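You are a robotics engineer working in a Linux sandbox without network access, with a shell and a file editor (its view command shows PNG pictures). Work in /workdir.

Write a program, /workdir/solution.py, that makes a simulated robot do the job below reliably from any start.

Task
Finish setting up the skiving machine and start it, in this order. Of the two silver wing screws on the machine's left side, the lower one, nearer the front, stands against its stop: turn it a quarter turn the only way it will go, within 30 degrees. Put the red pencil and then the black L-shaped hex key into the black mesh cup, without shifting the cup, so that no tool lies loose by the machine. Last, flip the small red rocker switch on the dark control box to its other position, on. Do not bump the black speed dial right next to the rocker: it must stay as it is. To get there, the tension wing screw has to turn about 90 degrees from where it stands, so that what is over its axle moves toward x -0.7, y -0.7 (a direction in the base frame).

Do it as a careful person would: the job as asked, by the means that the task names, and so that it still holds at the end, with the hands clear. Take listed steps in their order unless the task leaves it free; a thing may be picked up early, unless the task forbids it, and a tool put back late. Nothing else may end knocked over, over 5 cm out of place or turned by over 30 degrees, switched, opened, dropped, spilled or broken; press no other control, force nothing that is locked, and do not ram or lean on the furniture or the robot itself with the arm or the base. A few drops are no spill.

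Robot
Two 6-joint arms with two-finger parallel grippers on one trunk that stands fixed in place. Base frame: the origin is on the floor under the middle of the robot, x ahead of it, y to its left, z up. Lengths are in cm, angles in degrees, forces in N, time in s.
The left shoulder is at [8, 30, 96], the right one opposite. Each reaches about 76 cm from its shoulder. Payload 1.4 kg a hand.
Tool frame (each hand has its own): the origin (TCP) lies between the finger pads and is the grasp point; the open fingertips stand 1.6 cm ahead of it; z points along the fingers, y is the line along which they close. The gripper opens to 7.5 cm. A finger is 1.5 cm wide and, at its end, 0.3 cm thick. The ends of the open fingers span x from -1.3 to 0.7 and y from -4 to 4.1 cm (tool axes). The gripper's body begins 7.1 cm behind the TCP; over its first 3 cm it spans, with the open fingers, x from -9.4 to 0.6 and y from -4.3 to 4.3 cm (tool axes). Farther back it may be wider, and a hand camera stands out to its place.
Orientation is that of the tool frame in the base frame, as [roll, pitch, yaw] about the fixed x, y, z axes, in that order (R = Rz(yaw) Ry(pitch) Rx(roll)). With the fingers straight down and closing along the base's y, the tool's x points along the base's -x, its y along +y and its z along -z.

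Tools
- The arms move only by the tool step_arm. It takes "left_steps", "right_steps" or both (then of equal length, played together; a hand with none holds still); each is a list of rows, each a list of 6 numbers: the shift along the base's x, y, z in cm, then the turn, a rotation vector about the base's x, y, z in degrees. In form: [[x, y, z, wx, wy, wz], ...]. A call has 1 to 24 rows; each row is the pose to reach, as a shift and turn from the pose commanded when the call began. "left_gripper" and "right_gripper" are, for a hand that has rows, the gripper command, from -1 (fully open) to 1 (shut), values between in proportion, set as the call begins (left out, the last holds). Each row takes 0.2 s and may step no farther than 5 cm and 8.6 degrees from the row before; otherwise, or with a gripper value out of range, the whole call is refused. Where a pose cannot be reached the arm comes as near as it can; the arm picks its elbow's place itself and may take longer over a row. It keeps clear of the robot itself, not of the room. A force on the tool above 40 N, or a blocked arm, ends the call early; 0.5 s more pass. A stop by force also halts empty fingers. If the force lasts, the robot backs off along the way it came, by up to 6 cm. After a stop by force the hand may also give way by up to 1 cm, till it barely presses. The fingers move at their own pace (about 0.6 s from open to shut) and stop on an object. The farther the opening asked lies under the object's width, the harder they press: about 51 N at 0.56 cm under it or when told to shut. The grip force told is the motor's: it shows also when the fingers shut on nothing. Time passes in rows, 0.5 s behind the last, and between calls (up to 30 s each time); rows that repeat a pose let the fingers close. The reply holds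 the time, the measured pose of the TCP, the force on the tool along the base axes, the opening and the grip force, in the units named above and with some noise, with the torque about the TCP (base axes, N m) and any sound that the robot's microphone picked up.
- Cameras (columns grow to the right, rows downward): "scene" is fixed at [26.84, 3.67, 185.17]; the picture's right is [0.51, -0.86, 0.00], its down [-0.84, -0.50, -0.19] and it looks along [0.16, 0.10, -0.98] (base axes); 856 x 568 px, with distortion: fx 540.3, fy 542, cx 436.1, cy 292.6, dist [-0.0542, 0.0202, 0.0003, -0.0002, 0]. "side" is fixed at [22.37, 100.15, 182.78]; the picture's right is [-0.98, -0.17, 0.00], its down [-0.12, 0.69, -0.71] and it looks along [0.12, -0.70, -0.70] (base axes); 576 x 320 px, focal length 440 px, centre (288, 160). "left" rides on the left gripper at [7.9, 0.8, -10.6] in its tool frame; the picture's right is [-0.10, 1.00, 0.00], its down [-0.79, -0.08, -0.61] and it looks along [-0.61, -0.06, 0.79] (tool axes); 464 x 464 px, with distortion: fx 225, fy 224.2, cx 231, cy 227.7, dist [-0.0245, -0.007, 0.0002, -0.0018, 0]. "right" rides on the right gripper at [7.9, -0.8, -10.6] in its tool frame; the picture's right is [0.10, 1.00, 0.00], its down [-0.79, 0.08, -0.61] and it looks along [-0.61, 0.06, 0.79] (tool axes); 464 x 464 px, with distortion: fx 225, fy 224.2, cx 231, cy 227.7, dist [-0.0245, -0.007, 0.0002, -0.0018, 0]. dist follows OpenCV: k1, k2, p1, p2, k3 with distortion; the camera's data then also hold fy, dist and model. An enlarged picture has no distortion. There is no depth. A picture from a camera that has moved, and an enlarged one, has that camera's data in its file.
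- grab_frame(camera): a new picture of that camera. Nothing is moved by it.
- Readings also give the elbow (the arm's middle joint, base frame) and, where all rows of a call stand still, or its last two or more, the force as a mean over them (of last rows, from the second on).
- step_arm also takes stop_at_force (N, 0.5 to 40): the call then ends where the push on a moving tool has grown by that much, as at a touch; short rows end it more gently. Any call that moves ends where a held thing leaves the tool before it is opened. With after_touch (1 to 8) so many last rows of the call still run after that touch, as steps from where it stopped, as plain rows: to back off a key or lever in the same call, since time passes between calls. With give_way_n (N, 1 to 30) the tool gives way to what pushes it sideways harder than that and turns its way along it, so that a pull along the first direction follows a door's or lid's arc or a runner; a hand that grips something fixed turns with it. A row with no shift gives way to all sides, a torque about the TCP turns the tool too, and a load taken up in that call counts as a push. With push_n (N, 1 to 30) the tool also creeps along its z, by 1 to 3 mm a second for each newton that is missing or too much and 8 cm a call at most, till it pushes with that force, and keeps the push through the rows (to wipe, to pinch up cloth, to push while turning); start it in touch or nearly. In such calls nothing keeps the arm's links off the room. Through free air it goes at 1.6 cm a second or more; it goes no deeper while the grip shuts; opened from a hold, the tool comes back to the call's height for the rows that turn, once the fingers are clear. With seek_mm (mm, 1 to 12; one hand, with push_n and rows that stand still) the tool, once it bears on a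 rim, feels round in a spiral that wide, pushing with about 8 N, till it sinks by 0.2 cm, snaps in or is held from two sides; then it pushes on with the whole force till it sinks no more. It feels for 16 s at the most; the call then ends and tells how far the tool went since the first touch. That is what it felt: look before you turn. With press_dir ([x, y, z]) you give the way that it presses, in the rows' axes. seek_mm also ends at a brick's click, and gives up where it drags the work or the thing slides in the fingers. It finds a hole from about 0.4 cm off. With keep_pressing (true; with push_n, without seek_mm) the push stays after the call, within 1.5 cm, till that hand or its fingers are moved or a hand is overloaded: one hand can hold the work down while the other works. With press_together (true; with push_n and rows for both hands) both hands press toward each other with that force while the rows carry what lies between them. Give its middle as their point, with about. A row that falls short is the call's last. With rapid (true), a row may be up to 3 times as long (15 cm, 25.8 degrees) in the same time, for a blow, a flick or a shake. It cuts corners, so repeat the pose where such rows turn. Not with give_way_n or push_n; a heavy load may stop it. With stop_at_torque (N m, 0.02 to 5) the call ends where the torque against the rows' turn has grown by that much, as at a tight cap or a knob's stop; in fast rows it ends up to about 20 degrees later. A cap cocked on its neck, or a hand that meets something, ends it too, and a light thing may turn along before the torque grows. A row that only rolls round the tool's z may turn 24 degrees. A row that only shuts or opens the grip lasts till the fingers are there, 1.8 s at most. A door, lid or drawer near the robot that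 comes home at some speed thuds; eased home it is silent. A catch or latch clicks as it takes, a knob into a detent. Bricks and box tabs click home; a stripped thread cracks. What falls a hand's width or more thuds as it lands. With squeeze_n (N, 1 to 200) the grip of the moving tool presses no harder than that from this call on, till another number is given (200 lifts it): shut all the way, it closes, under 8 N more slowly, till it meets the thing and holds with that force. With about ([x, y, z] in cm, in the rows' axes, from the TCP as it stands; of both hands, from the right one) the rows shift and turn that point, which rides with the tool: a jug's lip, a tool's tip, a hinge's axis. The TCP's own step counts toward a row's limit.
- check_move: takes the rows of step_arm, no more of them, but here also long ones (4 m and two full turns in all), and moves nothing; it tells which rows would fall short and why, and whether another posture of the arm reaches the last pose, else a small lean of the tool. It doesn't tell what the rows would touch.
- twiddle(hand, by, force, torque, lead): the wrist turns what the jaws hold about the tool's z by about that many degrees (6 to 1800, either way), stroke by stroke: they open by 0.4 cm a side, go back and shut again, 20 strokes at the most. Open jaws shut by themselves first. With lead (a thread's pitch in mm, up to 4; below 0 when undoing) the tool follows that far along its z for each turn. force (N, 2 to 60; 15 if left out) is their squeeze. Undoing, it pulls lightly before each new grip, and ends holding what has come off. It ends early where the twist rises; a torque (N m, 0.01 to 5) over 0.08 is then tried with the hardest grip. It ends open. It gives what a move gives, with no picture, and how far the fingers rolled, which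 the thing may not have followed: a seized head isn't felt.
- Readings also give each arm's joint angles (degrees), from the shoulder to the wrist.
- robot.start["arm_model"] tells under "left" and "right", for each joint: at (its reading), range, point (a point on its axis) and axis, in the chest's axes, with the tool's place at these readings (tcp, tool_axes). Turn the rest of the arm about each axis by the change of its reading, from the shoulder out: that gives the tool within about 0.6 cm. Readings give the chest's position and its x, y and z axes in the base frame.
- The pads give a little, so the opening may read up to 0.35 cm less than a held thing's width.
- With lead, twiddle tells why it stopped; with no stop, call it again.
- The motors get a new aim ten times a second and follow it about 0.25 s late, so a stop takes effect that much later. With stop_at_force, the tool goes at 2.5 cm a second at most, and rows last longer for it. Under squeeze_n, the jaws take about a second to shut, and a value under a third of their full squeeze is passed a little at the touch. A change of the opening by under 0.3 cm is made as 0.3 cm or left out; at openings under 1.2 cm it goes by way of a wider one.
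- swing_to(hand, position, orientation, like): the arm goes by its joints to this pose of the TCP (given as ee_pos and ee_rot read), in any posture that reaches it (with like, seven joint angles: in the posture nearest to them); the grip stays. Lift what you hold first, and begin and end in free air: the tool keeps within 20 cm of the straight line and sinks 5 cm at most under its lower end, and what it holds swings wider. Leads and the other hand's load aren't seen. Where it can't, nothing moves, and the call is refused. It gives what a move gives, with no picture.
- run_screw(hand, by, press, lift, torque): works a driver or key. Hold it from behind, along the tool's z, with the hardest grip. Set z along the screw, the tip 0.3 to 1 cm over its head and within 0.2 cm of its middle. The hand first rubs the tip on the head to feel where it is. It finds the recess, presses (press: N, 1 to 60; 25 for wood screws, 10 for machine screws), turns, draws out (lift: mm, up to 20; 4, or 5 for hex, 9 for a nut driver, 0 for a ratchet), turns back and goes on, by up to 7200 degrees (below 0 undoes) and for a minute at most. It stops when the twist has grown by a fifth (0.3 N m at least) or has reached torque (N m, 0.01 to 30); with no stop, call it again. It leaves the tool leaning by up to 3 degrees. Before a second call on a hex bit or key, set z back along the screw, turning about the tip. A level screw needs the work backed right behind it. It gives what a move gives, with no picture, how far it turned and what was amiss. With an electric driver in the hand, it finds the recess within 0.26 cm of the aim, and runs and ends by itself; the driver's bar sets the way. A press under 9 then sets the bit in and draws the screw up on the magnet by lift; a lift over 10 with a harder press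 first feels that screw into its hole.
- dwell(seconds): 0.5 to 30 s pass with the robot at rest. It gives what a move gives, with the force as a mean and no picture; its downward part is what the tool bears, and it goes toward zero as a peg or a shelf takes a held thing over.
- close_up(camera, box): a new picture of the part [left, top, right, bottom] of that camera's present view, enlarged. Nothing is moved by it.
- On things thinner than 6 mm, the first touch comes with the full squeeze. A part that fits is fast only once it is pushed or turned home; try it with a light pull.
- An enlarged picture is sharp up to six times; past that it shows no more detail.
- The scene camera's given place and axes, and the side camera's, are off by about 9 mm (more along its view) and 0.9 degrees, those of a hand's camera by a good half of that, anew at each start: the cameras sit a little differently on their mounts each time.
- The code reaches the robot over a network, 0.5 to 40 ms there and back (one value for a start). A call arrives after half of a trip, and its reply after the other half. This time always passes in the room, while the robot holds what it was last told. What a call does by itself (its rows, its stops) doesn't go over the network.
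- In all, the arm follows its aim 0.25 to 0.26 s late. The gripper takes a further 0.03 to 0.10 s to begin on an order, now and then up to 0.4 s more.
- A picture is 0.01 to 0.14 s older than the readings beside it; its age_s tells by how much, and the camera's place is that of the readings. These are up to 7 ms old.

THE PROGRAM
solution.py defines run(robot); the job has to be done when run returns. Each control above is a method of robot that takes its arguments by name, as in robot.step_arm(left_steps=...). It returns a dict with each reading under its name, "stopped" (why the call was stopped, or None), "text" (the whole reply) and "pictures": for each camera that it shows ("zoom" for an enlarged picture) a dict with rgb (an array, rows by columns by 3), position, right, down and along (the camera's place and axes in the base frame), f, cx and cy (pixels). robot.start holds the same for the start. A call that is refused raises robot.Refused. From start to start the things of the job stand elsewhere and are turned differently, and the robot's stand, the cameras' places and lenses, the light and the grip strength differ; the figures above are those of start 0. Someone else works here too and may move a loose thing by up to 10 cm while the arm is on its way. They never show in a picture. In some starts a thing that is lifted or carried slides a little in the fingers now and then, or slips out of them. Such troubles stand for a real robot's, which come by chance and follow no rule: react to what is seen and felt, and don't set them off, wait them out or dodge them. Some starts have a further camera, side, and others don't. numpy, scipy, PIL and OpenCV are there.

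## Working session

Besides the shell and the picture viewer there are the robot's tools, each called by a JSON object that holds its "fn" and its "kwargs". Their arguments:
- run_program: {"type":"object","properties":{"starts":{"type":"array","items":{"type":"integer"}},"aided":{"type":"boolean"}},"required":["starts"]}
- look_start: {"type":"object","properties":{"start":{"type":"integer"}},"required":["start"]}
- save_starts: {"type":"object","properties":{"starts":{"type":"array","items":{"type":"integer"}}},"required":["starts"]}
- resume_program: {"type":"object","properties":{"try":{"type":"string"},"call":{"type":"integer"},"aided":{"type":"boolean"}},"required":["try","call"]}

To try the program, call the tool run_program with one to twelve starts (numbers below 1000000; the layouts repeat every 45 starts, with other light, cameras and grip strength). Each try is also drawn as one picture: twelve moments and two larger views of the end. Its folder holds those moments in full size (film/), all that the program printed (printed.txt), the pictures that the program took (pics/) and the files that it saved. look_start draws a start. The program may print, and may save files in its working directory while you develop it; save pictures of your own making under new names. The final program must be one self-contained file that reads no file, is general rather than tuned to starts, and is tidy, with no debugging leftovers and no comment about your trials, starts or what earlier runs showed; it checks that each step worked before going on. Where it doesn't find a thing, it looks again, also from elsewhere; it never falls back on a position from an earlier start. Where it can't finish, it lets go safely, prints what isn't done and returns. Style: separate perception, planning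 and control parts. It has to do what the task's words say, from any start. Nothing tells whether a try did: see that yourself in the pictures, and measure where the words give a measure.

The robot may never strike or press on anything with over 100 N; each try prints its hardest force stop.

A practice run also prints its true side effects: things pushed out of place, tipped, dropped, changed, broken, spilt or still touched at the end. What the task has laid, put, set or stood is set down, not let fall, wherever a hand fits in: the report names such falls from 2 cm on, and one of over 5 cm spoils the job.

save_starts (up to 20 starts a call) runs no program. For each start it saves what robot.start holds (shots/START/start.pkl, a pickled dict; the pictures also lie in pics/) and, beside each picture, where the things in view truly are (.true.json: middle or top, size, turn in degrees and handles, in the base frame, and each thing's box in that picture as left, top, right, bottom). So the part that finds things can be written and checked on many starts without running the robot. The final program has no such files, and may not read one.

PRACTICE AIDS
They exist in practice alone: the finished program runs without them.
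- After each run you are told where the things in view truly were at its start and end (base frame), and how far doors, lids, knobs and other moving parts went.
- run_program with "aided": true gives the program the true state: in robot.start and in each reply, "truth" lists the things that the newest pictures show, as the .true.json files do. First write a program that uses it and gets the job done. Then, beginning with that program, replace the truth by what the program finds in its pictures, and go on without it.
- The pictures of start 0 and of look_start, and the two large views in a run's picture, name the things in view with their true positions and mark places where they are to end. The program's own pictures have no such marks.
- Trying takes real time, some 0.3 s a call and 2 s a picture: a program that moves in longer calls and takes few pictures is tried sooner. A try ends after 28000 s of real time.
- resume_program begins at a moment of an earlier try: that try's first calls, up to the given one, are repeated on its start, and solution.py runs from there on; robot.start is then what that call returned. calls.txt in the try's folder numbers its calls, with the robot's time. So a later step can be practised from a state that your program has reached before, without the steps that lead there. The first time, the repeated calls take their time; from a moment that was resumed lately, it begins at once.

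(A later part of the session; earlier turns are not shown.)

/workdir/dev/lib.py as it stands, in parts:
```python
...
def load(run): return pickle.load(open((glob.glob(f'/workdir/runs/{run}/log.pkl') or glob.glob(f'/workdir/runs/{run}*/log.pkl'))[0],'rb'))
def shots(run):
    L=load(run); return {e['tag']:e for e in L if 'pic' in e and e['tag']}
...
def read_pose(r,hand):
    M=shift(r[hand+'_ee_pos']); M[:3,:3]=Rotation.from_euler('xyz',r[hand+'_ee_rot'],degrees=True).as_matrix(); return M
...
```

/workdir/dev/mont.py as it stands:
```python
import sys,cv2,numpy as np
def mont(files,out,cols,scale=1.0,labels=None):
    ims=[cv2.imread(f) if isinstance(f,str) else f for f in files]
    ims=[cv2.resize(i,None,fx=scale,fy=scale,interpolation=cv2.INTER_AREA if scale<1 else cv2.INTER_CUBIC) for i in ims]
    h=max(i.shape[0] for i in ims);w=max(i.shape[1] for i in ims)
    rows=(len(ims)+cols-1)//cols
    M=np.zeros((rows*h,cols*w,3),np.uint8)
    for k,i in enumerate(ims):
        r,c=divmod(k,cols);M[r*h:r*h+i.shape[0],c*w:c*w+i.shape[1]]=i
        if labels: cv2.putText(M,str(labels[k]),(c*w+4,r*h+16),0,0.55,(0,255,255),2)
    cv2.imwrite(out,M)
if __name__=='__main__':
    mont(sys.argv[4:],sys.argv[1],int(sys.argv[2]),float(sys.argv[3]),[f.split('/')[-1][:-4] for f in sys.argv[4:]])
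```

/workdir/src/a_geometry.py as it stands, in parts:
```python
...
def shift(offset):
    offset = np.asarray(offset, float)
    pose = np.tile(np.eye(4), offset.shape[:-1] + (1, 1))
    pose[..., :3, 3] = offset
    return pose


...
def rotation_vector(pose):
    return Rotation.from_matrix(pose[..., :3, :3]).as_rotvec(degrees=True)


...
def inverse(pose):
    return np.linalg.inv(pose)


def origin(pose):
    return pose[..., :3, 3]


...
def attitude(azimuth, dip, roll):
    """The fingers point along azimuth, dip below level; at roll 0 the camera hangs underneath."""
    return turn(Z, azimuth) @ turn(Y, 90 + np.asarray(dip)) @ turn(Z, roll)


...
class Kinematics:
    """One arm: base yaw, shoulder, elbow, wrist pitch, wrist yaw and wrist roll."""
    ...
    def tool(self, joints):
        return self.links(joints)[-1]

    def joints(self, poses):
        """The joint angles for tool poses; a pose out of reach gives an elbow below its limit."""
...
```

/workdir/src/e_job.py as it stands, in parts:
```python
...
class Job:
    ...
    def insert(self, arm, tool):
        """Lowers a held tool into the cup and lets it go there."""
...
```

```bash
cd /workdir && for s in 19 0; do echo "== $s"; cut -c1-230 runs/018_start$s/trace.txt; done
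```

```text
== 19
38  spot L control box = None (14/0.16) T[53.2, -37.3, 83.1] None None
41  spot L control box = <[ 54.  -36.2  77.7] 1> (48/0.57) T[53.2, -37.3, 83.1] None None
44  spot R control box = <[ 53.5 -36.5  78. ] 2> (50/0.60) T[53.2, -37.3, 83.1] None None
48  spot L cup = <[ 30.3 -21.4  78.3] 0> (68/0.65) T[30.6, -22.3, 82.9] -29.0 0
51  spot R cup = <[ 30.3 -21.8  78.3] 0> (80/0.87) T[30.6, -22.3, 82.9] -29.0 0
51  > put_away pencil
55   spot L pencil = <[28.1  6.4 78.4] 96> (0.95 0.99) T[29.1, 6.0, 78.4] 93.0 0
57   spot L pencil = <[27.9  6.6 78.4] 95> (0.99) T[29.1, 6.0, 78.4] 93.0 0
61    spot R cup = <[ 30.4 -21.8  78.4] 0> (78/0.85) T[30.6, -22.3, 82.9] -29.0 0
62   check_cup = None 0.05 None T[29.1, 6.0, 78.4] 93.0 0
62   plan_handling pencil = (L [-3.  0.  0. 10.  0.  0.] None 0.12) 
62   > pick_up L pencil [-3.  0.  0. 10.  0.  0.]
66    spot L pencil = <[27.9  6.8 78.4] 96> (0.99) T[29.1, 6.0, 78.4] 93.0 0
68    spot L pencil = <[27.8  6.7 78.4] 96> (0.99) T[29.1, 6.0, 78.4] 93.0 0
70    come_down L <[28.2  3.5 79.5] 96> = None <[28.3  3.3 79.8] 96> aim-[-0.2  0.2 -0.1] w3.15 F[-0.2 -0.7 -0.3] stopped in row 9 (left hand): the force on the tool changed 
72    hold T[29.6, 6.0, 78.4] 94.0 19 <[28.5  3.2 79.7] 96> aim-[-0.3  0.3 -0.7] w0.57 F[ 0.2 -1.4  3.4] 
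74    hold T[29.3, 6.4, 87.7] 94.0 20 <[28.3  3.5 89.1] 96> aim-[-0.2  0.   0.7] w0.57 F[ 0.3  0.3 -2.4] 
74   pick_up = None 
74   > insert L pencil
77    spot L cup = <[ 30.  -21.8  78.5] 0> (63/0.68) T[30.6, -22.3, 82.9] -29.0 0
78    hold T[30.5, -18.1, 94.5] -168.0 47 <[ 33.3 -16.3  96. ] -171> aim-[-0.4  0.1 -0.6] w0.57 F[-2.2  2.9 -0.3] 
78    insertion (<[ 30.1 -18.8  91.2] -23> 11.13 0.05) dip 0.0 gap 0.7
82    hold T[30.7, -21.7, 98.0] -63.0 94 <[ 30.2 -18.8 101.9] -24> aim-[-0.3  0.7  0.4] w0.57 F[ 3.1 -4.3 -1.3] 
84    spot L cup = <[ 29.4 -22.4  78.5] 0> (49/0.73) T[30.6, -22.3, 82.9] -29.0 0
89    hold T[30.9, -21.7, 87.1] -62.0 94 <[ 30.2 -18.9  91. ] -23> aim-[-0.2  0.4 -0.5] w0.57 F[ 1.1 -0.2  1. ] 
93   insert = None 
93  put_away = None 
93  > put_away hex key
98   spot L hex key = <[ 22.1 -11.2  78.2] 43> (0.97 0.99) T[21.4, -10.8, 78.2] 40.0 0
101   spot R hex key = <[ 22.2 -11.3  78.2] 43> (0.98) T[21.4, -10.8, 78.2] 40.0 0
103    spot R cup = <[ 30.4 -21.8  78.5] 0> (78/0.85) T[30.6, -22.3, 82.9] -29.0 0
104   check_cup = None 0.93 <[ 31.7 -20.   86.2] 95> T[31.6, -20.9, 85.6] -94.0 117
104   plan_handling hex key = (R [  0.   0. 180.   0.   0.   0.] <[30.  -7.9 78.6] 150> 4.15) 
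104   > pick_up R hex key [  0.   0. 180.   0.   0.   0.]
106    spot R hex key = <[ 21.8 -11.1  78.2] 43> (0.98) T[21.4, -10.8, 78.2] 40.0 0
108    spot R hex key = <[ 21.9 -11.4  78.2] 41> (0.94) T[21.4, -10.8, 78.2] 40.0 0
111    come_down R <[ 21.9 -11.4  79.5] -139> = None <[ 21.9 -11.4  79.9] -139> aim-[-0.2 -0.2 -0. ] w3.23 F[1.  1.6 0.8] stopped in row 8 (right hand): the force on the tool changed
113    hold T[21.4, -10.7, 78.3] 38.0 0 <[ 21.9 -11.3  79.8] -139> aim-[-0.2 -0.4 -0.7] w0.49 F[1.1 1.5 6.2] 
115    hold T[21.2, -10.9, 87.6] 39.0 1 <[ 21.7 -11.7  89.3] -139> aim-[0.1 0.  0.5] w0.49 F[ 0.  -0.9 -1.2] 
115   pick_up = None 
115   > lay_down R hex key <[30.  -7.9 78.6] 150>
118    hold T[29.4, -9.4, 89.4] 148.0 0 <[30.1 -7.5 91.1] -30> aim-[-0.1 -0.4 -0.2] w0.49 F[-0.7  0.9  2.1] 
121    come_down R <[30.  -7.9 79.9] -30> = None <[29.9 -8.1 80. ] -30> aim-[ 0.1 -0.1  0. ] w0.49 F[ 1.3  1.5 -0.3] stopped in row 9 (right hand): the force on the tool changed
125   lay_down = None 
128   spot R hex key = <[29.8 -8.3 78.6] 149> (0.99) T[29.2, -10.3, 78.2] 148.0 0
131    spot R cup = <[ 30.5 -21.9  78.5] 0> (74/0.80) T[30.6, -22.3, 82.9] -29.0 0
132   check_cup = None 0.97 <[ 31.5 -20.3  86. ] 85> T[31.6, -20.9, 85.6] -94.0 117
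132   plan_handling hex key = (R [-3.5  0.   0.  30.   0.   0. ] None 2.75) 
132   > pick_up R hex key [-3.5  0.   0.  30.   0.   0. ]
135    spot R hex key = <[29.5 -8.7 78.6] 150> (0.99) T[29.2, -10.3, 78.2] 148.0 0
137    spot R hex key = <[29.7 -8.8 78.6] 150> (0.99) T[29.2, -10.3, 78.2] 148.0 0
141    come_down R <[ 33.4 -10.9  79.7] 150> = None <[ 33.4 -10.9  80.2] 150> aim-[-0.1 -0.2  0.2] w3.23 F[ 0.  -0.5 -0.2] stopped in row 9 (right hand): the force on the tool changed
143    hold T[29.2, -10.4, 78.3] 147.0 0 <[ 33.4 -10.8  80. ] 150> aim-[-0.1 -0.2 -0.3] w0.46 F[-3.1 -1.3  3.5] 
145    hold T[29.1, -10.5, 87.1] 148.0 1 <[ 33.4 -11.   88.8] 150> aim-[-0.1 -0.   1.1] w0.46 F[ 0.3  0.2 -2.2] 
145   pick_up = None 
145   > insert R hex key
148    spot R cup = <[ 30.1 -22.1  78.1] 0> (63/0.70) T[30.6, -22.3, 82.9] -29.0 0
149    hold T[25.9, -23.9, 91.4] 72.0 23 <[ 25.2 -28.4  93.5] 87> aim-[-0.1 -0.1  0.4] w0.46 F[ 1.5 -0.1  0.9] 
149    insertion (<[ 29.3 -22.3  89.4] -172> 10.46 1.16) dip 38.0 gap 1.3
153    hold T[30.2, -23.2, 94.1] 147.0 82 <[ 29.3 -22.3  99.6] -172> aim-[-0.3 -0.2  0.2] w0.46 F[ 0.4 -0.6  0.2] 
155    spot R cup = <[ 30.3 -22.   78.2] 0> (57/0.63) T[30.6, -22.3, 82.9] -29.0 0
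157    hold T[30.1, -23.2, 83.9] 149.0 81 <[ 29.3 -22.3  89.3] -172> aim-[-0.1 -0.   0.3] w0.46 F[-0.3  0.   0.9] 
160    STOP right hand out of reach, approached as far as the arm can: row 2 (row 2: the arm would meet the robot's body; short by 1.1 cm and 0.0 degrees) <[ 27.8 -23.1  92.6] -171> aim-[-0.1 -0.1  0.6] w2.43 F[ 0.4  0.6 -2.7] 
160   setback right hand out of reach, approached as far as the arm can: row 2 (row 2: the arm would meet the robot's body; short by 1.1 cm and 0.0 degrees)
160   > recover R hex key
162   recover = None 
167   spot R hex key = None (0.02 0.66 0.63) T[30.2, -22.9, 82.6] 176.0 63
170   spot R hex key = None (0.11 0.56) T[30.2, -22.9, 82.6] 176.0 63
173   spot R hex key = None (0.28 0.60) T[30.2, -22.9, 82.6] 176.0 63
177   spot L hex key = None (0.43) T[30.2, -22.9, 82.6] 176.0 63
179   spot L hex key = None (0.45) T[30.2, -22.9, 82.6] 176.0 63
183   spot R hex key = None (0.62 0.53) T[30.2, -22.9, 82.6] 176.0 63
185   spot R hex key = None (0.39) T[30.2, -22.9, 82.6] 176.0 63
188   spot L hex key = None (0.50) T[30.2, -22.9, 82.6] 176.0 63
191   spot R hex key = None (0.56) T[30.2, -22.9, 82.6] 176.0 63
195   spot L hex key = None (0.36) T[30.2, -22.9, 82.6] 176.0 63
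197   spot L hex key = None (0.41) T[30.2, -22.9, 82.6] 176.0 63
202   spot R hex key = None (0.63 0.66) T[30.2, -22.9, 82.6] 176.0 63
204   spot R hex key = None (0.43) T[30.2, -22.9, 82.6] 176.0 63
208   spot L hex key = None (0.49) T[30.2, -22.9, 82.6] 176.0 63
212   spot R hex key = None (0.63 0.52) T[30.2, -22.9, 82.6] 176.0 63
217   spot L hex key = <[ 62.6 -33.7  78.2] 28> (0.75 0.77) T[30.2, -22.9, 82.6] 176.0 63
222   spot R hex key = None (0.56 0.40) T[30.2, -22.9, 82.6] 176.0 63
225   spot R hex key = None (0.60 0.56) T[30.2, -22.9, 82.6] 176.0 63
230   spot R hex key = None (0.54 0.70 0.71) T[30.2, -22.9, 82.6] 176.0 63
234   spot L hex key = None (0.49) T[30.2, -22.9, 82.6] 176.0 63
238   spot R hex key = None (0.57) T[30.2, -22.9, 82.6] 176.0 63
240   spot R hex key = None (0.48) T[30.2, -22.9, 82.6] 176.0 63
243   spot L hex key = None (0.56) T[30.2, -22.9, 82.6] 176.0 63
246   spot R hex key = None (0.47) T[30.2, -22.9, 82.6] 176.0 63
== 0
37  spot L control box = None (13/0.39) T[74.6, 0.6, 83.1] None None
40  spot L control box = None (23/0.64) T[74.6, 0.6, 83.1] None None
44  spot R control box = None (33/0.49) T[74.6, 0.6, 83.1] None None
49  spot L control box = None (33/0.39) T[74.6, 0.6, 83.1] None None
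54  spot L control box = None (11/0.14) T[74.6, 0.6, 83.1] None None
59  spot R control box = None (17/0.20) T[74.6, 0.6, 83.1] None None
64  spot L control box = <[77.6  3.  77.8] 48> (57/0.67) T[74.6, 0.6, 83.1] None None
67  spot L control box = <[76.3  3.1 78.4] 48> (55/0.66) T[74.6, 0.6, 83.1] None None
69  spot L cup = None () T[58.3, -9.8, 82.9] 157.0 0
71  spot L cup = None () T[58.3, -9.8, 82.9] 157.0 0
76  spot R cup = <[60.4 -7.9 78. ] 0> (73/0.78) T[58.3, -9.8, 82.9] 157.0 0
78  spot R cup = <[60.6 -8.3 78. ] 0> (75/0.82) T[58.3, -9.8, 82.9] 157.0 0
78  > put_away pencil
82   spot L pencil = <[31.7 19.8 78.4] -49> (0.95 0.98) T[30.2, 19.0, 78.4] -52.0 0
84   spot L pencil = <[31.7 19.5 78.4] -50> (0.99) T[30.2, 19.0, 78.4] -52.0 0
87    spot R cup = <[60.6 -8.1 77.9] 0> (75/0.82) T[58.3, -9.8, 82.9] 157.0 0
88   check_cup = None 0.05 None T[30.2, 19.0, 78.4] -52.0 0
88   plan_handling pencil = (L [  3.   0. 180.  10.   0.   0.] None 0.07) 
88   > pick_up L pencil [  3.   0. 180.  10.   0.   0.]
91    spot L pencil = <[31.2 19.9 78.4] -50> (0.99) T[30.2, 19.0, 78.4] -52.0 0
93    spot L pencil = <[31.4 19.6 78.4] -50> (0.99) T[30.2, 19.0, 78.4] -52.0 0
95    come_down L <[33.5 17.1 79.5] 130> = None <[33.6 17.  79.5] 130> aim-[-0.1  0.1 -0.2] w3.16 F[ 0.5 -0.4  0.3] stopped in row 8 (left hand): the force on the tool changed 
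97    hold T[30.4, 19.2, 78.4] -53.0 1 <[33.6 17.  79.4] 130> aim-[-0.2  0.1 -0.8] w0.62 F[-1.1  0.3  4.1] 
99    hold T[30.1, 19.4, 88.1] -53.0 4 <[33.4 17.3 89.2] 130> aim-[ 0.1 -0.1  0.5] w0.59 F[-0.4  0.1 -1.9] 
99   pick_up = None 
99   > insert L pencil
102    spot L cup = <[60.  -8.1 78.4] 0> (49/0.52) T[58.3, -9.8, 82.9] 157.0 0
103    hold T[53.1, -6.8, 93.2] -136.0 32 <[51.9 -7.5 93.9] 52> aim-[ 0.3 -0.1 -0.3] w0.59 F[-4.7  6.  -1.3] 
103    insertion (<[60.3 -9.  91.4] 120> 11.24 0.01) dip 23.0 gap 0.6
106    hold T[58.8, -10.6, 99.3] -79.0 77 <[ 60.1  -9.  103.3] 119> aim-[ 0.2  0.  -0.7] w0.59 F[ 1.5 -1.5  2.5] 
109    spot L cup = None (22/0.47) T[58.3, -9.8, 82.9] 157.0 0
111    hold T[59.0, -10.6, 87.5] -79.0 78 <[60.3 -9.1 91.5] 119> aim-[ 0.   0.2 -1.1] w0.59 F[ 0.6 -2.   2.3] 
115   insert = None 
115  put_away = None 
115  > put_away hex key
118   spot L hex key = <[40.6  3.1 78.2] 8> (0.98 0.99) T[38.7, 3.9, 78.2] 4.0 0
120   spot L hex key = <[40.   2.9 78.2] 7> (0.99) T[38.7, 3.9, 78.2] 4.0 0
124    spot R cup = <[60.5 -8.  78. ] 0> (68/0.76) T[58.3, -9.8, 82.9] 157.0 0
125   check_cup = None 0.98 <[61.  -9.7 85.5] -90> T[58.4, -11.4, 85.6] -85.0 101
125   plan_handling hex key = (L [-3.5  0.   0.  10.  14.   0. ] None 2.35) 
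125   > pick_up L hex key [-3.5  0.   0.  10.  14.   0. ]
129    spot L hex key = <[40.   2.7 78.2] 7> (0.99) T[38.7, 3.9, 78.2] 4.0 0
131    spot L hex key = <[40.   2.7 78.2] 7> (0.99) T[38.7, 3.9, 78.2] 4.0 0
133    come_down L <[36.3  2.2 79.5] 21> = None <[36.3  2.  79.7] 22> aim-[-0.1  0.2  0. ] w3.19 F[-2.5  2.4  1.9] stopped in row 9 (left hand): the force on the tool changed 
135    hold T[38.5, 3.7, 79.1] 18.0 32 <[36.6  1.7 79.7] 22> aim-[-0.3  0.5 -0.6] w0.39 F[ 0.9 -0.9  3. ] 
137    hold T[38.0, 4.4, 88.2] 18.0 33 <[36.2  2.4 89. ] 21> aim-[ 0.  -0.3  0.8] w0.39 F[ 2.5 -2.6 -0.8] 
137   pick_up = None 
137   > insert L hex key
140    spot L cup = <[60.  -8.3 78.5] 0> (57/0.61) T[58.3, -9.8, 82.9] 157.0 0
141    hold T[52.7, -5.0, 92.8] 33.0 15 <[51.5 -6.9 93.2] 42> aim-[ 0.2 -0.2 -0.1] w0.39 F[-1.3  4.6 -0.1] 
141    insertion (<[59.2 -7.5 89. ] 151> 10.56 2.38) dip 22.0 gap 1.2
144    hold T[56.8, -9.6, 95.5] 123.0 75 <[59.  -7.4 99.9] 150> aim-[ 0.2 -0.1 -0.3] w0.39 F[-1.2  0.3  0.2] 
147    spot L cup = None (26/0.38) T[58.3, -9.8, 82.9] 157.0 0
149    hold T[57.0, -9.6, 84.6] 124.0 76 <[59.2 -7.6 88.9] 150> aim-[ 0.1  0.1 -0.6] w0.39 F[-1.   0.9  1.7] 
153   insert = None 
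153  put_away = None 
157   spot R cup = <[60.5 -8.1 77.8] 0> (68/0.76) T[58.3, -9.7, 82.9] 157.0 0
158  check_cup = None 0.90 <[62.2 -9.9 85.7] -97> T[58.9, -11.4, 85.6] -99.0 99
158  no face L [76.3  3.1 81.4]
162  spot L control box = <[76.2  2.7 78.1] 48> (57/0.69) T[74.6, 0.6, 83.1] None None
162  press left (<[75.6  3.8 84.8] 64> 1.91) 25.0
167  spot L control box = <[76.   2.5 78. ] 48> (58/0.72) T[74.6, 0.6, 83.1] None None
170  spot L control box = <[75.9  2.5 77.9] 48> (46/0.61) T[74.6, 0.6, 83.1] None None
171  <[75.4  3.6 84.6] 64> <[75.5  3.6 87.2] 64> aim-[-0.1  0.  -1. ] w0.0 F[-2.1  1.2  2.1] 
173  spot L control box = <[76.3  2.4 77.8] 48> (43/0.72) T[74.6, 0.6, 83.1] None None
173  <[75.6  3.6 86.4] 64> aim-[-0.2 -0.  -1.1] w0.0 F[ 6.5 -3.1  0.7]  9.0 ["left joints allow a turn about the tool's z of: [30.0, -40.0]"]
175  spot L control box = <[76.2  2.4 77.8] 48> (42/0.86) T[74.6, 0.6, 83.1] None None
175  <[75.4  3.6 85.5] 64> aim-[-0.1  0.  -1. ] w0.0 F[-2.   1.7  1.3]  9.0 ["left joints allow a turn about the tool's z of: [30.0, -40.0]"]
179  spot L control box = None (34/0.72 27/0.57) T[74.6, 0.6, 83.1] None None
179  <[75.5  3.7 84.7] 64> aim-[-0.1 -0.  -1. ] w0.0 F[-3.6  2.6  1.9]  9.0 ["left joints allow a turn about the tool's z of: [30.0, -40.0]"]
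183  spot L control box = None (35/0.74 16/0.37) T[74.6, 0.6, 83.1] None None
183  <[75.7  3.6 84.6] 64> aim-[-0.3  0.  -1.7] w0.0 F[-1.7  0.5  1.9]  8.9 ["left joints allow a turn about the tool's z of: [30.0, -40.0]"]
187  spot L control box = None (33/0.77 13/0.19) T[74.6, 0.6, 83.1] None None
187  <[75.9  3.5 84.5] 64> aim-[-0.5  0.2 -2.4] w0.0 F[-7.7  3.4  3. ]  8.6 ["left joints allow a turn about the tool's z of: [30.0, -40.0]"]
191  spot L control box = None (28/0.62 20/0.49) T[74.6, 0.6, 83.1] None None
191  <[76.2  3.4 84.5] 63> aim-[-0.8  0.2 -3.2] w0.0 F[-7.4  3.4  4.9]  8.3 ["left joints allow a turn about the tool's z of: [30.0, -40.0]"]
195  spot L control box = None (24/0.62 17/0.33) T[74.6, 0.6, 83.1] None None
195  <[76.4  3.4 84.4] 63> aim-[-1.   0.3 -3.9] w0.0 F[-6.5  3.5  5. ]  8.2 ["left joints allow a turn about the tool's z of: [30.0, -40.0]"]
199  spot L control box = None (26/0.65 11/0.28) T[74.6, 0.6, 83.1] None None
199  <[76.5  3.2 84.3] 63> aim-[-1.2  0.4 -4.6] w0.0 F[-8.6  4.6  4.9]  7.8 ["left joints allow a turn about the tool's z of: [30.0, -40.0]"]
```

```bash
cd /workdir && for s in 6 22; do echo "== $s"; cut -c1-210 runs/018_start$s/trace.txt | grep -v "spot . \(cup\|pencil\|hex\)" ; done; python3 - <<'E'
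import sys; sys.path.insert(0,'dev')
from lib import *
print(list(shots('018_start0')))
E
```

```text
== 6
38  spot L control box = None (3/0.05) T[53.2, -32.3, 83.1] None None
41  spot L control box = <[ 52.9 -34.   78. ] -1> (43/0.59) T[53.2, -32.3, 83.1] None None
44  spot R control box = <[ 52.5 -34.   77.7] -1> (46/0.56) T[53.2, -32.3, 83.1] None None
51  > put_away pencil
61   check_cup = None 0.07 None T[34.1, 13.8, 78.4] 8.0 0
61   plan_handling pencil = (L [-3.  0.  0. 10.  0.  0.] None 0.24) 
61   > pick_up L pencil [-3.  0.  0. 10.  0.  0.]
69    come_down L <[38.3 13.4 79.5] -173> = None <[38.3 13.4 79.9] -173> aim-[-0.4 -0.  -0.2] w3.24 F[ 1.6 -0.2  0.3] stopped in row 7 (left hand): the force on the tool changed 
71    hold T[34.1, 13.8, 78.4] 8.0 0 <[38.4 13.2 79.9] -174> aim-[-0.5  0.2 -0.9] w0.62 F[0.8 0.  3.1] 
73    hold T[33.5, 14.0, 87.6] 8.0 2 <[37.7 13.5 89.1] -173> aim-[ 0.2 -0.1  0.5] w0.62 F[ 0.3  1.  -1.4] 
73   pick_up = None 
73   > insert L pencil
77    hold T[39.6, -3.2, 93.1] 26.0 25 <[42.8 -2.5 95. ] -160> aim-[-0.1 -0.5  0.6] w0.62 F[-7.1  4.3 -3.4] 
77    insertion (<[40.3 -6.4 91.3] -93> 10.98 0.06) dip 0.0 gap 0.8
80    hold T[41.7, -5.8, 98.7] 126.0 99 <[ 40.4  -6.5 102.1] -94> aim-[-0.2  0.   0.3] w0.6 F[ 2.3 -1.9  0.8] 
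85    hold T[41.5, -5.6, 88.0] 125.0 99 <[40.2 -6.4 91.2] -93> aim-[-0.1  0.1 -0.5] w0.6 F[-0.6  0.4  1.2] 
89   insert = None 
89  put_away = None 
89  > put_away hex key
101   check_cup = None 0.96 <[40.7 -7.  86. ] 150> T[40.6, -6.3, 85.6] 156.0 125
101   plan_handling hex key = (R [ -3.5   0.  180.    0.    0.    0. ] <[ 29.5 -12.3  78.5] 86> 3.58) 
101   > pick_up R hex key [ -3.5   0.  180.    0.    0.    0. ]
109    come_down R <[22.5 -9.3 79.5] -179> = None <[22.4 -9.4 79.7] -179> aim-[-0.3  0.   0.1] w3.22 F[-0.9 -1.  -0.6] stopped in row 8 (right hand): the force on the tool changed
111    hold T[26.4, -7.5, 78.3] 1.0 0 <[22.5 -9.2 79.7] -179> aim-[-0.4 -0.1 -0.5] w0.46 F[-0.3 -1.2  5.4] 
113    hold T[25.9, -7.8, 87.7] 2.0 1 <[22.1 -9.6 89.4] -179> aim-[0.  0.2 0.6] w0.46 F[-0.7 -0.4 -2. ] 
113   pick_up = None 
113   > lay_down R hex key <[ 29.5 -12.3  78.5] 86>
116    hold T[28.0, -11.2, 89.3] 87.0 0 <[ 29.3 -15.6  90.8] -94> aim-[-0.1 -0.2  0. ] w0.46 F[-0.1  0.3  1.4] 
119    come_down R <[ 29.2 -15.8  79.8] -94> = None <[ 29.2 -15.8  79.7] -94> aim-[-0.2 -0.2  0. ] w0.46 F[-0.3 -0.5  0.7] stopped in row 9 (right hand): the force on the tool changed
124   lay_down = None 
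130   check_cup = None 0.95 <[40.9 -7.3 85.7] 150> T[40.6, -6.3, 85.6] 156.0 125
130   plan_handling hex key = (R [-3.5  0.   0.  30.   0.   0. ] None 1.43) 
130   > pick_up R hex key [-3.5  0.   0.  30.   0.   0. ]
139    come_down R <[ 28.9 -16.9  79.6] 86> = None <[ 28.8 -16.9  79.7] 87> aim-[-0.3 -0.2  0. ] w3.31 F[ 1.7 -0.9  0.3] stopped in row 11 (right hand): the force on the tool change
141    hold T[28.2, -11.5, 78.3] 88.0 0 <[ 29.1 -16.8  79.6] 87> aim-[-0.6 -0.3 -0.6] w0.43 F[-1.  -0.8  5.5] 
143    hold T[27.4, -11.5, 87.8] 88.0 2 <[ 28.5 -16.8  89.4] 86> aim-[ 0.  -0.3  0.3] w0.43 F[ 0.6  0.7 -2.9] 
143   pick_up = None 
143   > insert R hex key
149    hold T[38.5, -9.0, 91.9] -31.0 27 <[33.5 -8.7 93.3] -47> aim-[-0.4 -0.3 -0. ] w0.43 F[-0.2  0.   1.5] 
149    insertion (<[41.5 -9.5 89.5] -101> 10.47 2.27) dip 32.0 gap 1.3
152    hold T[42.1, -6.9, 95.0] -173.0 89 <[41.6 -9.4 99.9] -101> aim-[-0.2 -0.1  0.1] w0.43 F[-4.5  0.4 -0.2] 
157    hold T[42.0, -7.3, 84.9] -160.0 87 <[41.5 -9.5 89.8] -101> aim-[-0.4 -0.2 -0.4] w0.43 F[1.2 0.5 1.6] 
161   insert = None 
161  put_away = None 
165  check_cup = None 0.95 <[40.7 -6.5 86.1] 156> T[40.6, -6.0, 85.6] 160.0 124
168  spot R control box = <[ 52.6 -34.1  77.8] -1> (50/0.60) T[53.2, -32.3, 83.1] None None
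168  press right (<[ 53.9 -33.6  85.1] -112> 0.35) 77.0
172  spot R control box = <[ 52.5 -34.   77.9] -1> (54/0.76) T[53.2, -32.3, 83.1] None None
176  spot R control box = <[ 52.5 -34.   77.9] -1> (51/0.78) T[53.2, -32.3, 83.1] None None
178  <[ 53.8 -33.5  85.2] -112> <[ 53.8 -33.4  86.9] -112> aim-[-0.4 -0.4 -0.1] w0.0 F[ 3.4 -0.2  0.7] 
180  spot R control box = <[ 52.5 -34.   77.9] -1> (48/0.84) T[53.2, -32.3, 83.1] None None
180  <[ 53.8 -33.5  86.4] -112> aim-[-0.4 -0.3 -0.5] w0.0 F[2.1 0.7 1.7]  9.0 ["right joints allow a turn about the tool's z of: [190.0, -50.0]"]
182  spot R control box = <[ 52.5 -33.9  77.9] -1> (50/0.89) T[53.2, -32.3, 83.1] None None
182  <[ 53.8 -33.5  85.9] -112> aim-[-0.4 -0.3 -0.8] w0.0 F[0.3 1.1 1.7]  9.0 ["right joints allow a turn about the tool's z of: [190.0, -50.0]"]
184  spot R control box = <[ 52.5 -34.   77.8] -1> (47/0.87) T[53.2, -32.3, 83.1] None None
184  <[ 53.8 -33.5  85.3] -112> aim-[-0.5 -0.3 -1. ] w0.0 F[-0.5  0.4  3.4]  8.6 ["right joints allow a turn about the tool's z of: [190.0, -50.0]"]
186  spot R control box = <[ 52.5 -33.9  77.8] -1> (43/0.80) T[53.2, -32.3, 83.1] None None
186  <[ 53.9 -33.5  84.8] -112> aim-[-0.6 -0.3 -1.3] w0.0 F[-0.1 -0.5  6.1]  -9.0 ["right joints allow a turn about the tool's z of: [190.0, -50.0]", 'heard: click']
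== 22
58  spot L control box = None (7/0.09) T[60.4, 21.8, 83.1] None None
61  spot L control box = None (5/0.07) T[60.4, 21.8, 83.1] None None
64  spot L control box = <[59.  21.2 77.9] 47> (41/0.82) T[60.4, 21.8, 83.1] None None
66  spot L control box = <[59.2 21.4 78.1] 47> (57/0.68) T[60.4, 21.8, 83.1] None None
78  > put_away pencil
86   check_cup = None 0.10 None T[22.9, 39.3, 78.4] -22.0 0
86   plan_handling pencil = (L [  3.   0. 180.  20.   0.   0.] None 0.00) 
86   > pick_up L pencil [  3.   0. 180.  20.   0.   0.]
93   setback the pencil is not where it was
93   > recover L pencil
95   recover = None 
100   check_cup = None 0.13 None T[23.6, 31.2, 78.4] -23.0 36
100   plan_handling pencil = (L [-3.  0.  0. 20.  0.  0.] None 0.00) 
100   > pick_up L pencil [-3.  0.  0. 20.  0.  0.]
107    come_down L <[25.  28.9 79.4] 159> = None <[25.1 28.8 79.6] 159> aim-[-0.   0.1 -0. ] w3.21 F[1.  0.1 0.2] stopped in row 9 (left hand): the force on the tool changed 
109    hold T[23.3, 30.6, 78.4] -22.0 60 <[25.  28.7 79.5] 159> aim-[ 0.   0.3 -0.6] w0.62 F[ 1.  -0.9  5. ] 
111    hold T[23.7, 30.8, 87.0] -23.0 81 <[25.4 28.8 89.3] 159> aim-[-0.3  0.2  0.5] w0.57 F[ 0.9 -0.1 -3. ] 
111   pick_up = None 
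111   > insert L pencil
115    hold T[45.0, 25.2, 91.9] -102.0 109 <[42.3 21.4 94. ] 96> aim-[ 0.2  0.  -0.1] w0.57 F[0.2 0.8 1.7] 
115    insertion (<[48.1 27.1 91. ] -121> 11.25 0.01) dip 30.0 gap 0.6
119    hold T[50.6, 28.4, 98.7] 172.0 84 <[ 48.   27.3 102.3] -121> aim-[ 0.1  0.3 -0.1] w0.57 F[-2.6  0.2 -0.5] 
125    hold T[51.0, 28.5, 87.4] 173.0 84 <[48.2 27.2 91. ] -122> aim-[-0.   0.2 -0.3] w0.57 F[-2.6 -0.2  2.3] 
129   insert = None 
129  put_away = None 
129  > put_away hex key
137   check_cup = None 0.94 <[47.4 24.8 85.3] -144> T[49.1, 25.5, 85.6] -147.0 81
137   plan_handling hex key = (L [  2.2   0.  180.   10.    0.    0. ] <[27.4 23.5 78.5] -94> 3.96) 
137   > pick_up L hex key [  2.2   0.  180.   10.    0.    0. ]
144    come_down L <[21.4 23.3 79.5] -128> = None <[21.3 23.4 79.6] -128> aim-[ 0.1 -0.1  0.1] w3.3 F[ 2.  -0.3  2.2] stopped in row 11 (left hand): the force on the tool changed
146    hold T[20.3, 23.2, 78.3] 50.0 0 <[21.4 23.3 79.6] -128> aim-[-0.  -0.  -0.5] w0.49 F[-2.   0.9  9.6] 
148    hold T[20.1, 23.1, 88.1] 50.0 0 <[21.3 23.2 89.5] -128> aim-[0.  0.  0.4] w0.49 F[ 0.5 -0.8 -2.6] 
148   pick_up = None 
148   > lay_down L hex key <[27.4 23.5 78.5] -94>
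152    hold T[30.2, 23.8, 89.5] -95.0 1 <[27.  21.  90.7] 86> aim-[ 0.2 -0.   0. ] w0.49 F[-0.9  1.6  0.1] 
155    come_down L <[27.2 21.  79.7] 86> = None <[27.1 21.1 79.6] 85> aim-[0.  0.2 0.2] w0.5 F[1.2 0.1 1.1] stopped in row 10 (left hand): the force on the tool changed
160   lay_down = None 
166   check_cup = None 0.95 <[47.7 25.  85.4] -144> T[49.1, 25.5, 85.6] -147.0 81
166   plan_handling hex key = (L [-3.5  0.   0.  20.   0.   0. ] None 1.77) 
166   > pick_up L hex key [-3.5  0.   0.  20.   0.   0. ]
174    come_down L <[27.9 28.  79.7] -95> = None <[27.7 27.9 79.6] -94> aim-[-0.   0.1 -0.1] w3.23 F[-2.1  0.   1.4] stopped in row 9 (left hand): the force on the tool changed 
176    hold T[30.2, 23.9, 78.3] -96.0 0 <[27.7 27.9 79.5] -94> aim-[-0.   0.1 -0.7] w0.43 F[-1.3  0.4  6.1] 
178    hold T[29.9, 23.9, 88.2] -96.0 0 <[27.6 27.9 89.6] -94> aim-[0.1 0.2 0.1] w0.43 F[ 0.4 -0.3 -2.8] 
178   pick_up = None 
178   > insert L hex key
182    hold T[47.0, 28.7, 93.2] -61.0 26 <[41.9 31.2 93.1] -69> aim-[ 0.  -0.2 -0.1] w0.43 F[-0.2  1.4  1.8] 
182    insertion (<[48.6 27.  89.2] 108> 10.47 1.66) dip 27.0 gap 1.3
186    hold T[50.0, 26.6, 95.4] 72.0 82 <[ 48.7  27.2 100. ] 108> aim-[-0.1 -0.2 -0.3] w0.43 F[-2.3 -1.5 -1.1] 
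191    hold T[50.2, 26.4, 84.5] 72.0 82 <[48.7 27.  89. ] 108> aim-[-0.1 -0.1 -0.3] w0.43 F[1.  0.9 0.6] 
195   insert = None 
195  put_away = None 
198  check_cup = None 0.98 <[47.8 24.7 85.4] -151> T[49.1, 25.5, 85.6] -152.0 77
200  spot L control box = <[60.3 21.3 78.6] 47> (56/0.67) T[60.4, 21.8, 83.1] None None
200  press left (<[60.9 22.7 85.9] -81> 0.40) 73.0
203  spot L control box = <[59.8 21.9 77. ] 47> (59/0.79) T[60.4, 21.8, 83.1] None None
206  spot L control box = <[59.4 21.5 77.7] 47> (56/0.77) T[60.4, 21.8, 83.1] None None
208  <[60.  22.9 85. ] -81> <[60.  22.9 85.9] -81> aim-[ 0.1 -0.2  0.6] w0.0 F[ 3.6  0.3 -0.4] 
210  spot L control box = <[59.3 21.4 77.3] 46> (55/0.80) T[60.4, 21.8, 83.1] None None
210  <[60.  22.8 85.4] -81> aim-[ 0.1 -0.2  0.3] w0.0 F[4.5 0.1 0.9]  9.0 ["left joints allow a turn about the tool's z of: [220.0, -10.0]"]
212  spot L control box = <[59.3 21.2 77.7] 47> (51/0.75) T[60.4, 21.8, 83.1] None None
212  <[60.  22.8 85.2] -81> aim-[ 0.1 -0.1 -0.3] w0.0 F[5.4 0.6 2.2]  8.5 ["left joints allow a turn about the tool's z of: [220.0, -10.0]"]
214  spot L control box = <[59.3 21.4 77.2] 47> (52/0.76) T[60.4, 21.8, 83.1] None None
214  <[60.1 22.8 85.1] -81> aim-[ 0.  -0.1 -1. ] w0.01 F[5.2 0.9 4.6]  8.0 ["left joints allow a turn about the tool's z of: [220.0, -10.0]"]
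216  spot L control box = <[59.4 21.5 77.2] 46> (52/0.80) T[60.5, 21.9, 83.1] None None
216  <[60.3 22.8 84.6] -81> aim-[-0.2 -0.2 -1.2] w0.0 F[ 2.4 -0.4  4.6]  -9.0 ["left joints allow a turn about the tool's z of: [220.0, -10.0]", 'heard: click']
['cup88', 'hold96', 'hold98', 'in101', 'hold102', 'hold105', 'in107', 'hold110', 'cup125', 'hold134', 'hold136', 'in139', 'hold140', 'hold143', 'in145', 'hold148', 'cup158', 'box166', 'box169', 'box172', 'box174', 'box176', 'box180', 'box184', 'box188', 'box192', 'box196', 'on203', 'onz204', 'on208', 'onz209', 'on212', 'onz213']
```

```bash
cd /workdir && python3 dev/lib.py 018_start0 4 0.75 box166 box169 box174 box176 box184 box196 on203 onz204 on208 onz209 on212 onz213
```

```text
(no output)
```

View /workdir/v/a.png

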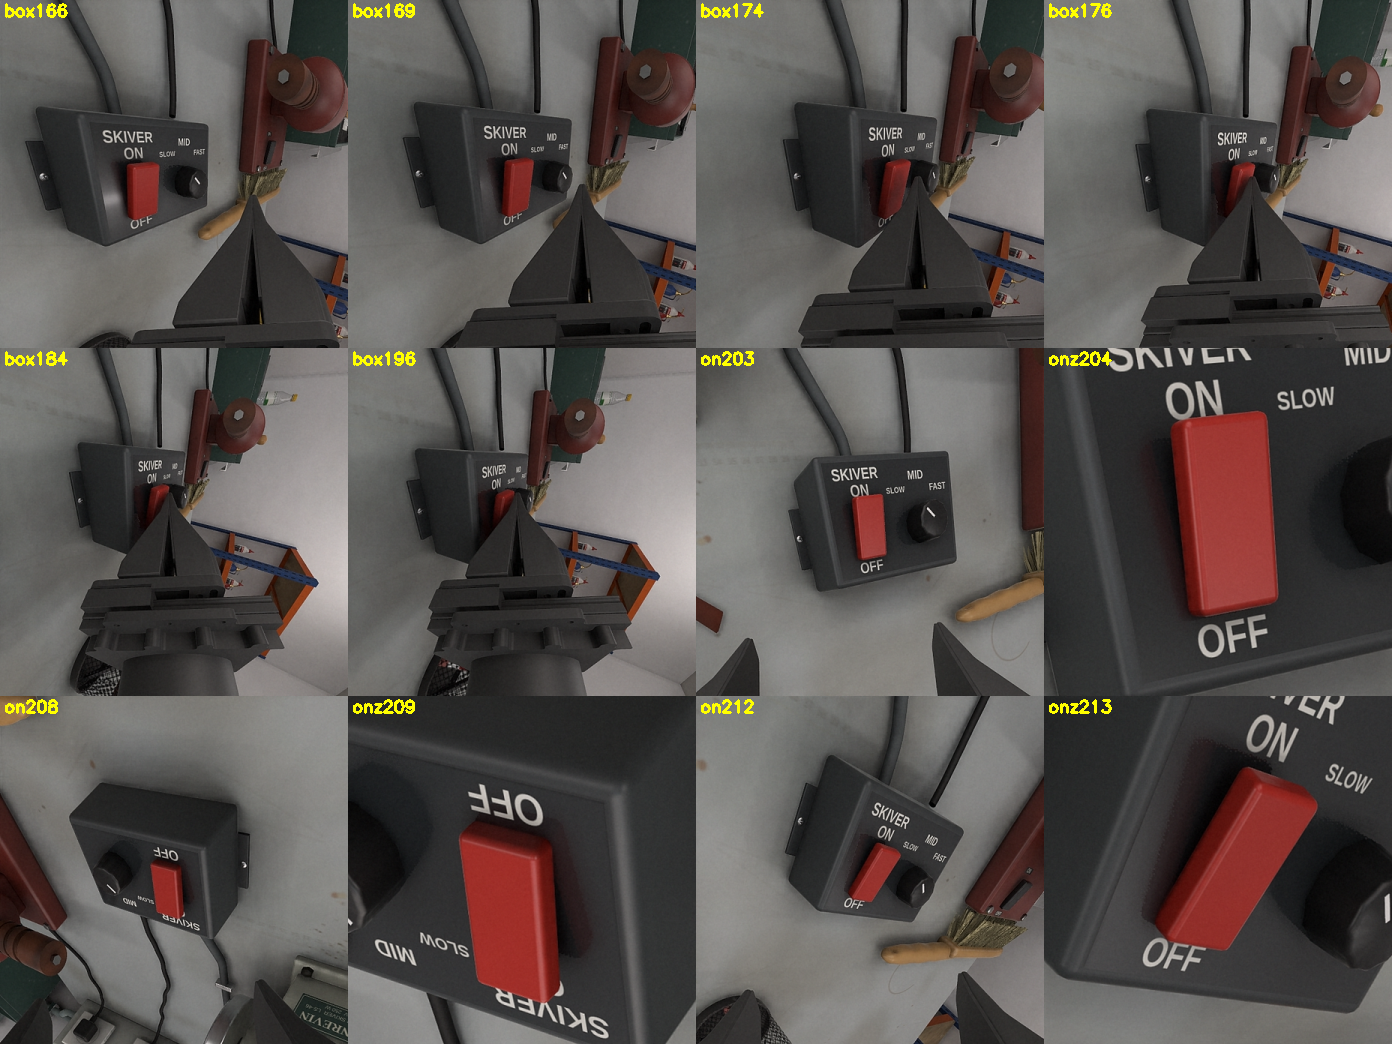

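```bash
cd /workdir && cat > dev/t15.py <<'E'
import sys; sys.path.insert(0,'dev')
from lib import *
def jac(K,q):
    P=K.tool(q); J=[]
    for i in range(6):
        d=np.zeros(6); d[i]=.01; Q=K.tool(q+d)
        J.append(np.r_[(origin(Q)-origin(P))/100/np.radians(.01), rotation_vector(Q@inverse(P))/.01])
    return np.array(J).T
D=[]
for run in ('018_start0','018_start6','018_start19','018_start22'):
    L=load(run); cmd={}
    for i,e in enumerate(L):
        if e['kind']!='step_arm': continue
        hand='left' if 'left_steps' in e['kw'] else 'right'; r=e['r']; K=Kinematics(hand)
        row=np.array(e['kw'][hand+'_steps'][-1])
        if hand not in cmd: cmd[hand]=shift([40,30*K.side,89.5])@attitude(0,90,0); cmd[hand]=None
        if r['stopped'] or 'out of reach' in r['text']: cmd[hand]=None; continue
        if cmd[hand] is None: cmd[hand]='x'
        m=read_pose(r,hand)
        D.append((run,i,hand,row,m,np.r_[r[hand+'_force'],r[hand+'_wrist_torque']],e['stack']))
# increments within presses: the command moves by the row
for run in ('018_start0','018_start6','018_start22'):
    S=[d for d in D if d[0]==run and d[6][-3:]==['move_by','follow','play'] or d[0]==run and 'press_rocker' in d[6] and 'move_by' in d[6]]
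    S=[d for d in S if 'press_rocker' in d[6] and 'grip' not in d[6]]
    K=Kinematics(S[0][2]); c=S[0][4].copy(); print(run)
    for k,d in enumerate(S):
        if k: c=shift(d[3][:3])@c
        q=K.joints(d[4]); tau=jac(K,q).T@d[5]
        print((K.joints(c)-q).round(2), tau.round(2), q.round(0))
E
python3 dev/t15.py
```

```text
018_start0
[0. 0. 0. 0. 0. 0.] [ 0.27 -1.04 -1.34 -0.77 -0.16 -0.16] [ 24.  75.  41.  -1.  83. -86.]
[-0.04  0.31 -0.55 -0.05 -0.02  0.02] [-0.55 -0.59 -0.1   0.07  0.14  0.01] [ 24.  76.  42.  -2.  83. -86.]
[-0.03  0.28 -0.49 -0.09 -0.    0.03] [-0.74 -0.78 -0.03  0.15  0.24  0.03] [ 24.  77.  41.  -2.  83. -86.]
[-0.03  0.5  -0.04  0.14 -0.11  0.01] [ 0.11 -1.03 -0.44 -0.09  0.04 -0.  ] [ 24.  78.  41.  -3.  83. -86.]
[-0.06  0.6   0.18  1.12 -0.2   0.06] [-0.14 -1.16  0.05  0.22  0.2   0.06] [ 24.  79.  40.  -5.  83. -86.]
[-0.01  0.47  1.26  1.27 -0.18  0.08] [-0.21 -2.55 -0.9  -0.24  0.21 -0.02] [ 24.  80.  39.  -6.  83. -86.]
[-0.01  0.88  0.96  2.36 -0.24  0.16] [-0.57 -2.75 -1.13 -0.41  0.3  -0.04] [ 24.  81.  38.  -8.  83. -87.]
[-0.05  1.08  1.11  3.   -0.25  0.39] [-0.72 -2.39 -0.75 -0.22  0.37 -0.01] [ 24.  82.  38.  -9.  83. -87.]
018_start6
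[0. 0. 0. 0. 0. 0.] [ 0.36 -0.98 -1.1  -0.57  0.02 -0.09] [  5.  42.  74.  49.  96. -67.]
[-0.06  0.37  0.07 -0.22 -0.   -0.06] [ 0.56 -0.75 -0.52 -0.08 -0.09 -0.04] [  5.  42.  75.  48.  96. -67.]
[-0.01  0.53  0.34 -0.52  0.06 -0.02] [ 0.19 -1.39 -0.7   0.1   0.11 -0.03] [  5.  43.  76.  47.  96. -67.]
[-0.07  0.92  0.26 -0.33 -0.06 -0.06] [-0.23 -2.73 -1.61 -0.14  0.38 -0.1 ] [  5.  43.  77.  45.  96. -67.]
018_start22
[0. 0. 0. 0. 0. 0.] [-0.34 -0.88 -1.49 -1.05  0.1   0.15] [  5.  48.  66.  46.  95. 101.]
[-0.07  0.63  0.17 -0.49  0.01 -0.07] [-0.68 -1.63 -2.13 -1.32  0.17  0.21] [  5.  48.  67.  45.  95. 101.]
[-0.04  1.13  0.88 -1.62 -0.03 -0.13] [-0.88 -2.89 -2.88 -1.48  0.21  0.27] [  5.  48.  67.  44.  96. 101.]
[-0.03  1.57  0.43 -0.69 -0.1  -0.06] [ 0.06 -2.61 -2.13 -0.86 -0.06  0.12] [  5.  48.  68.  42.  96. 101.]
```

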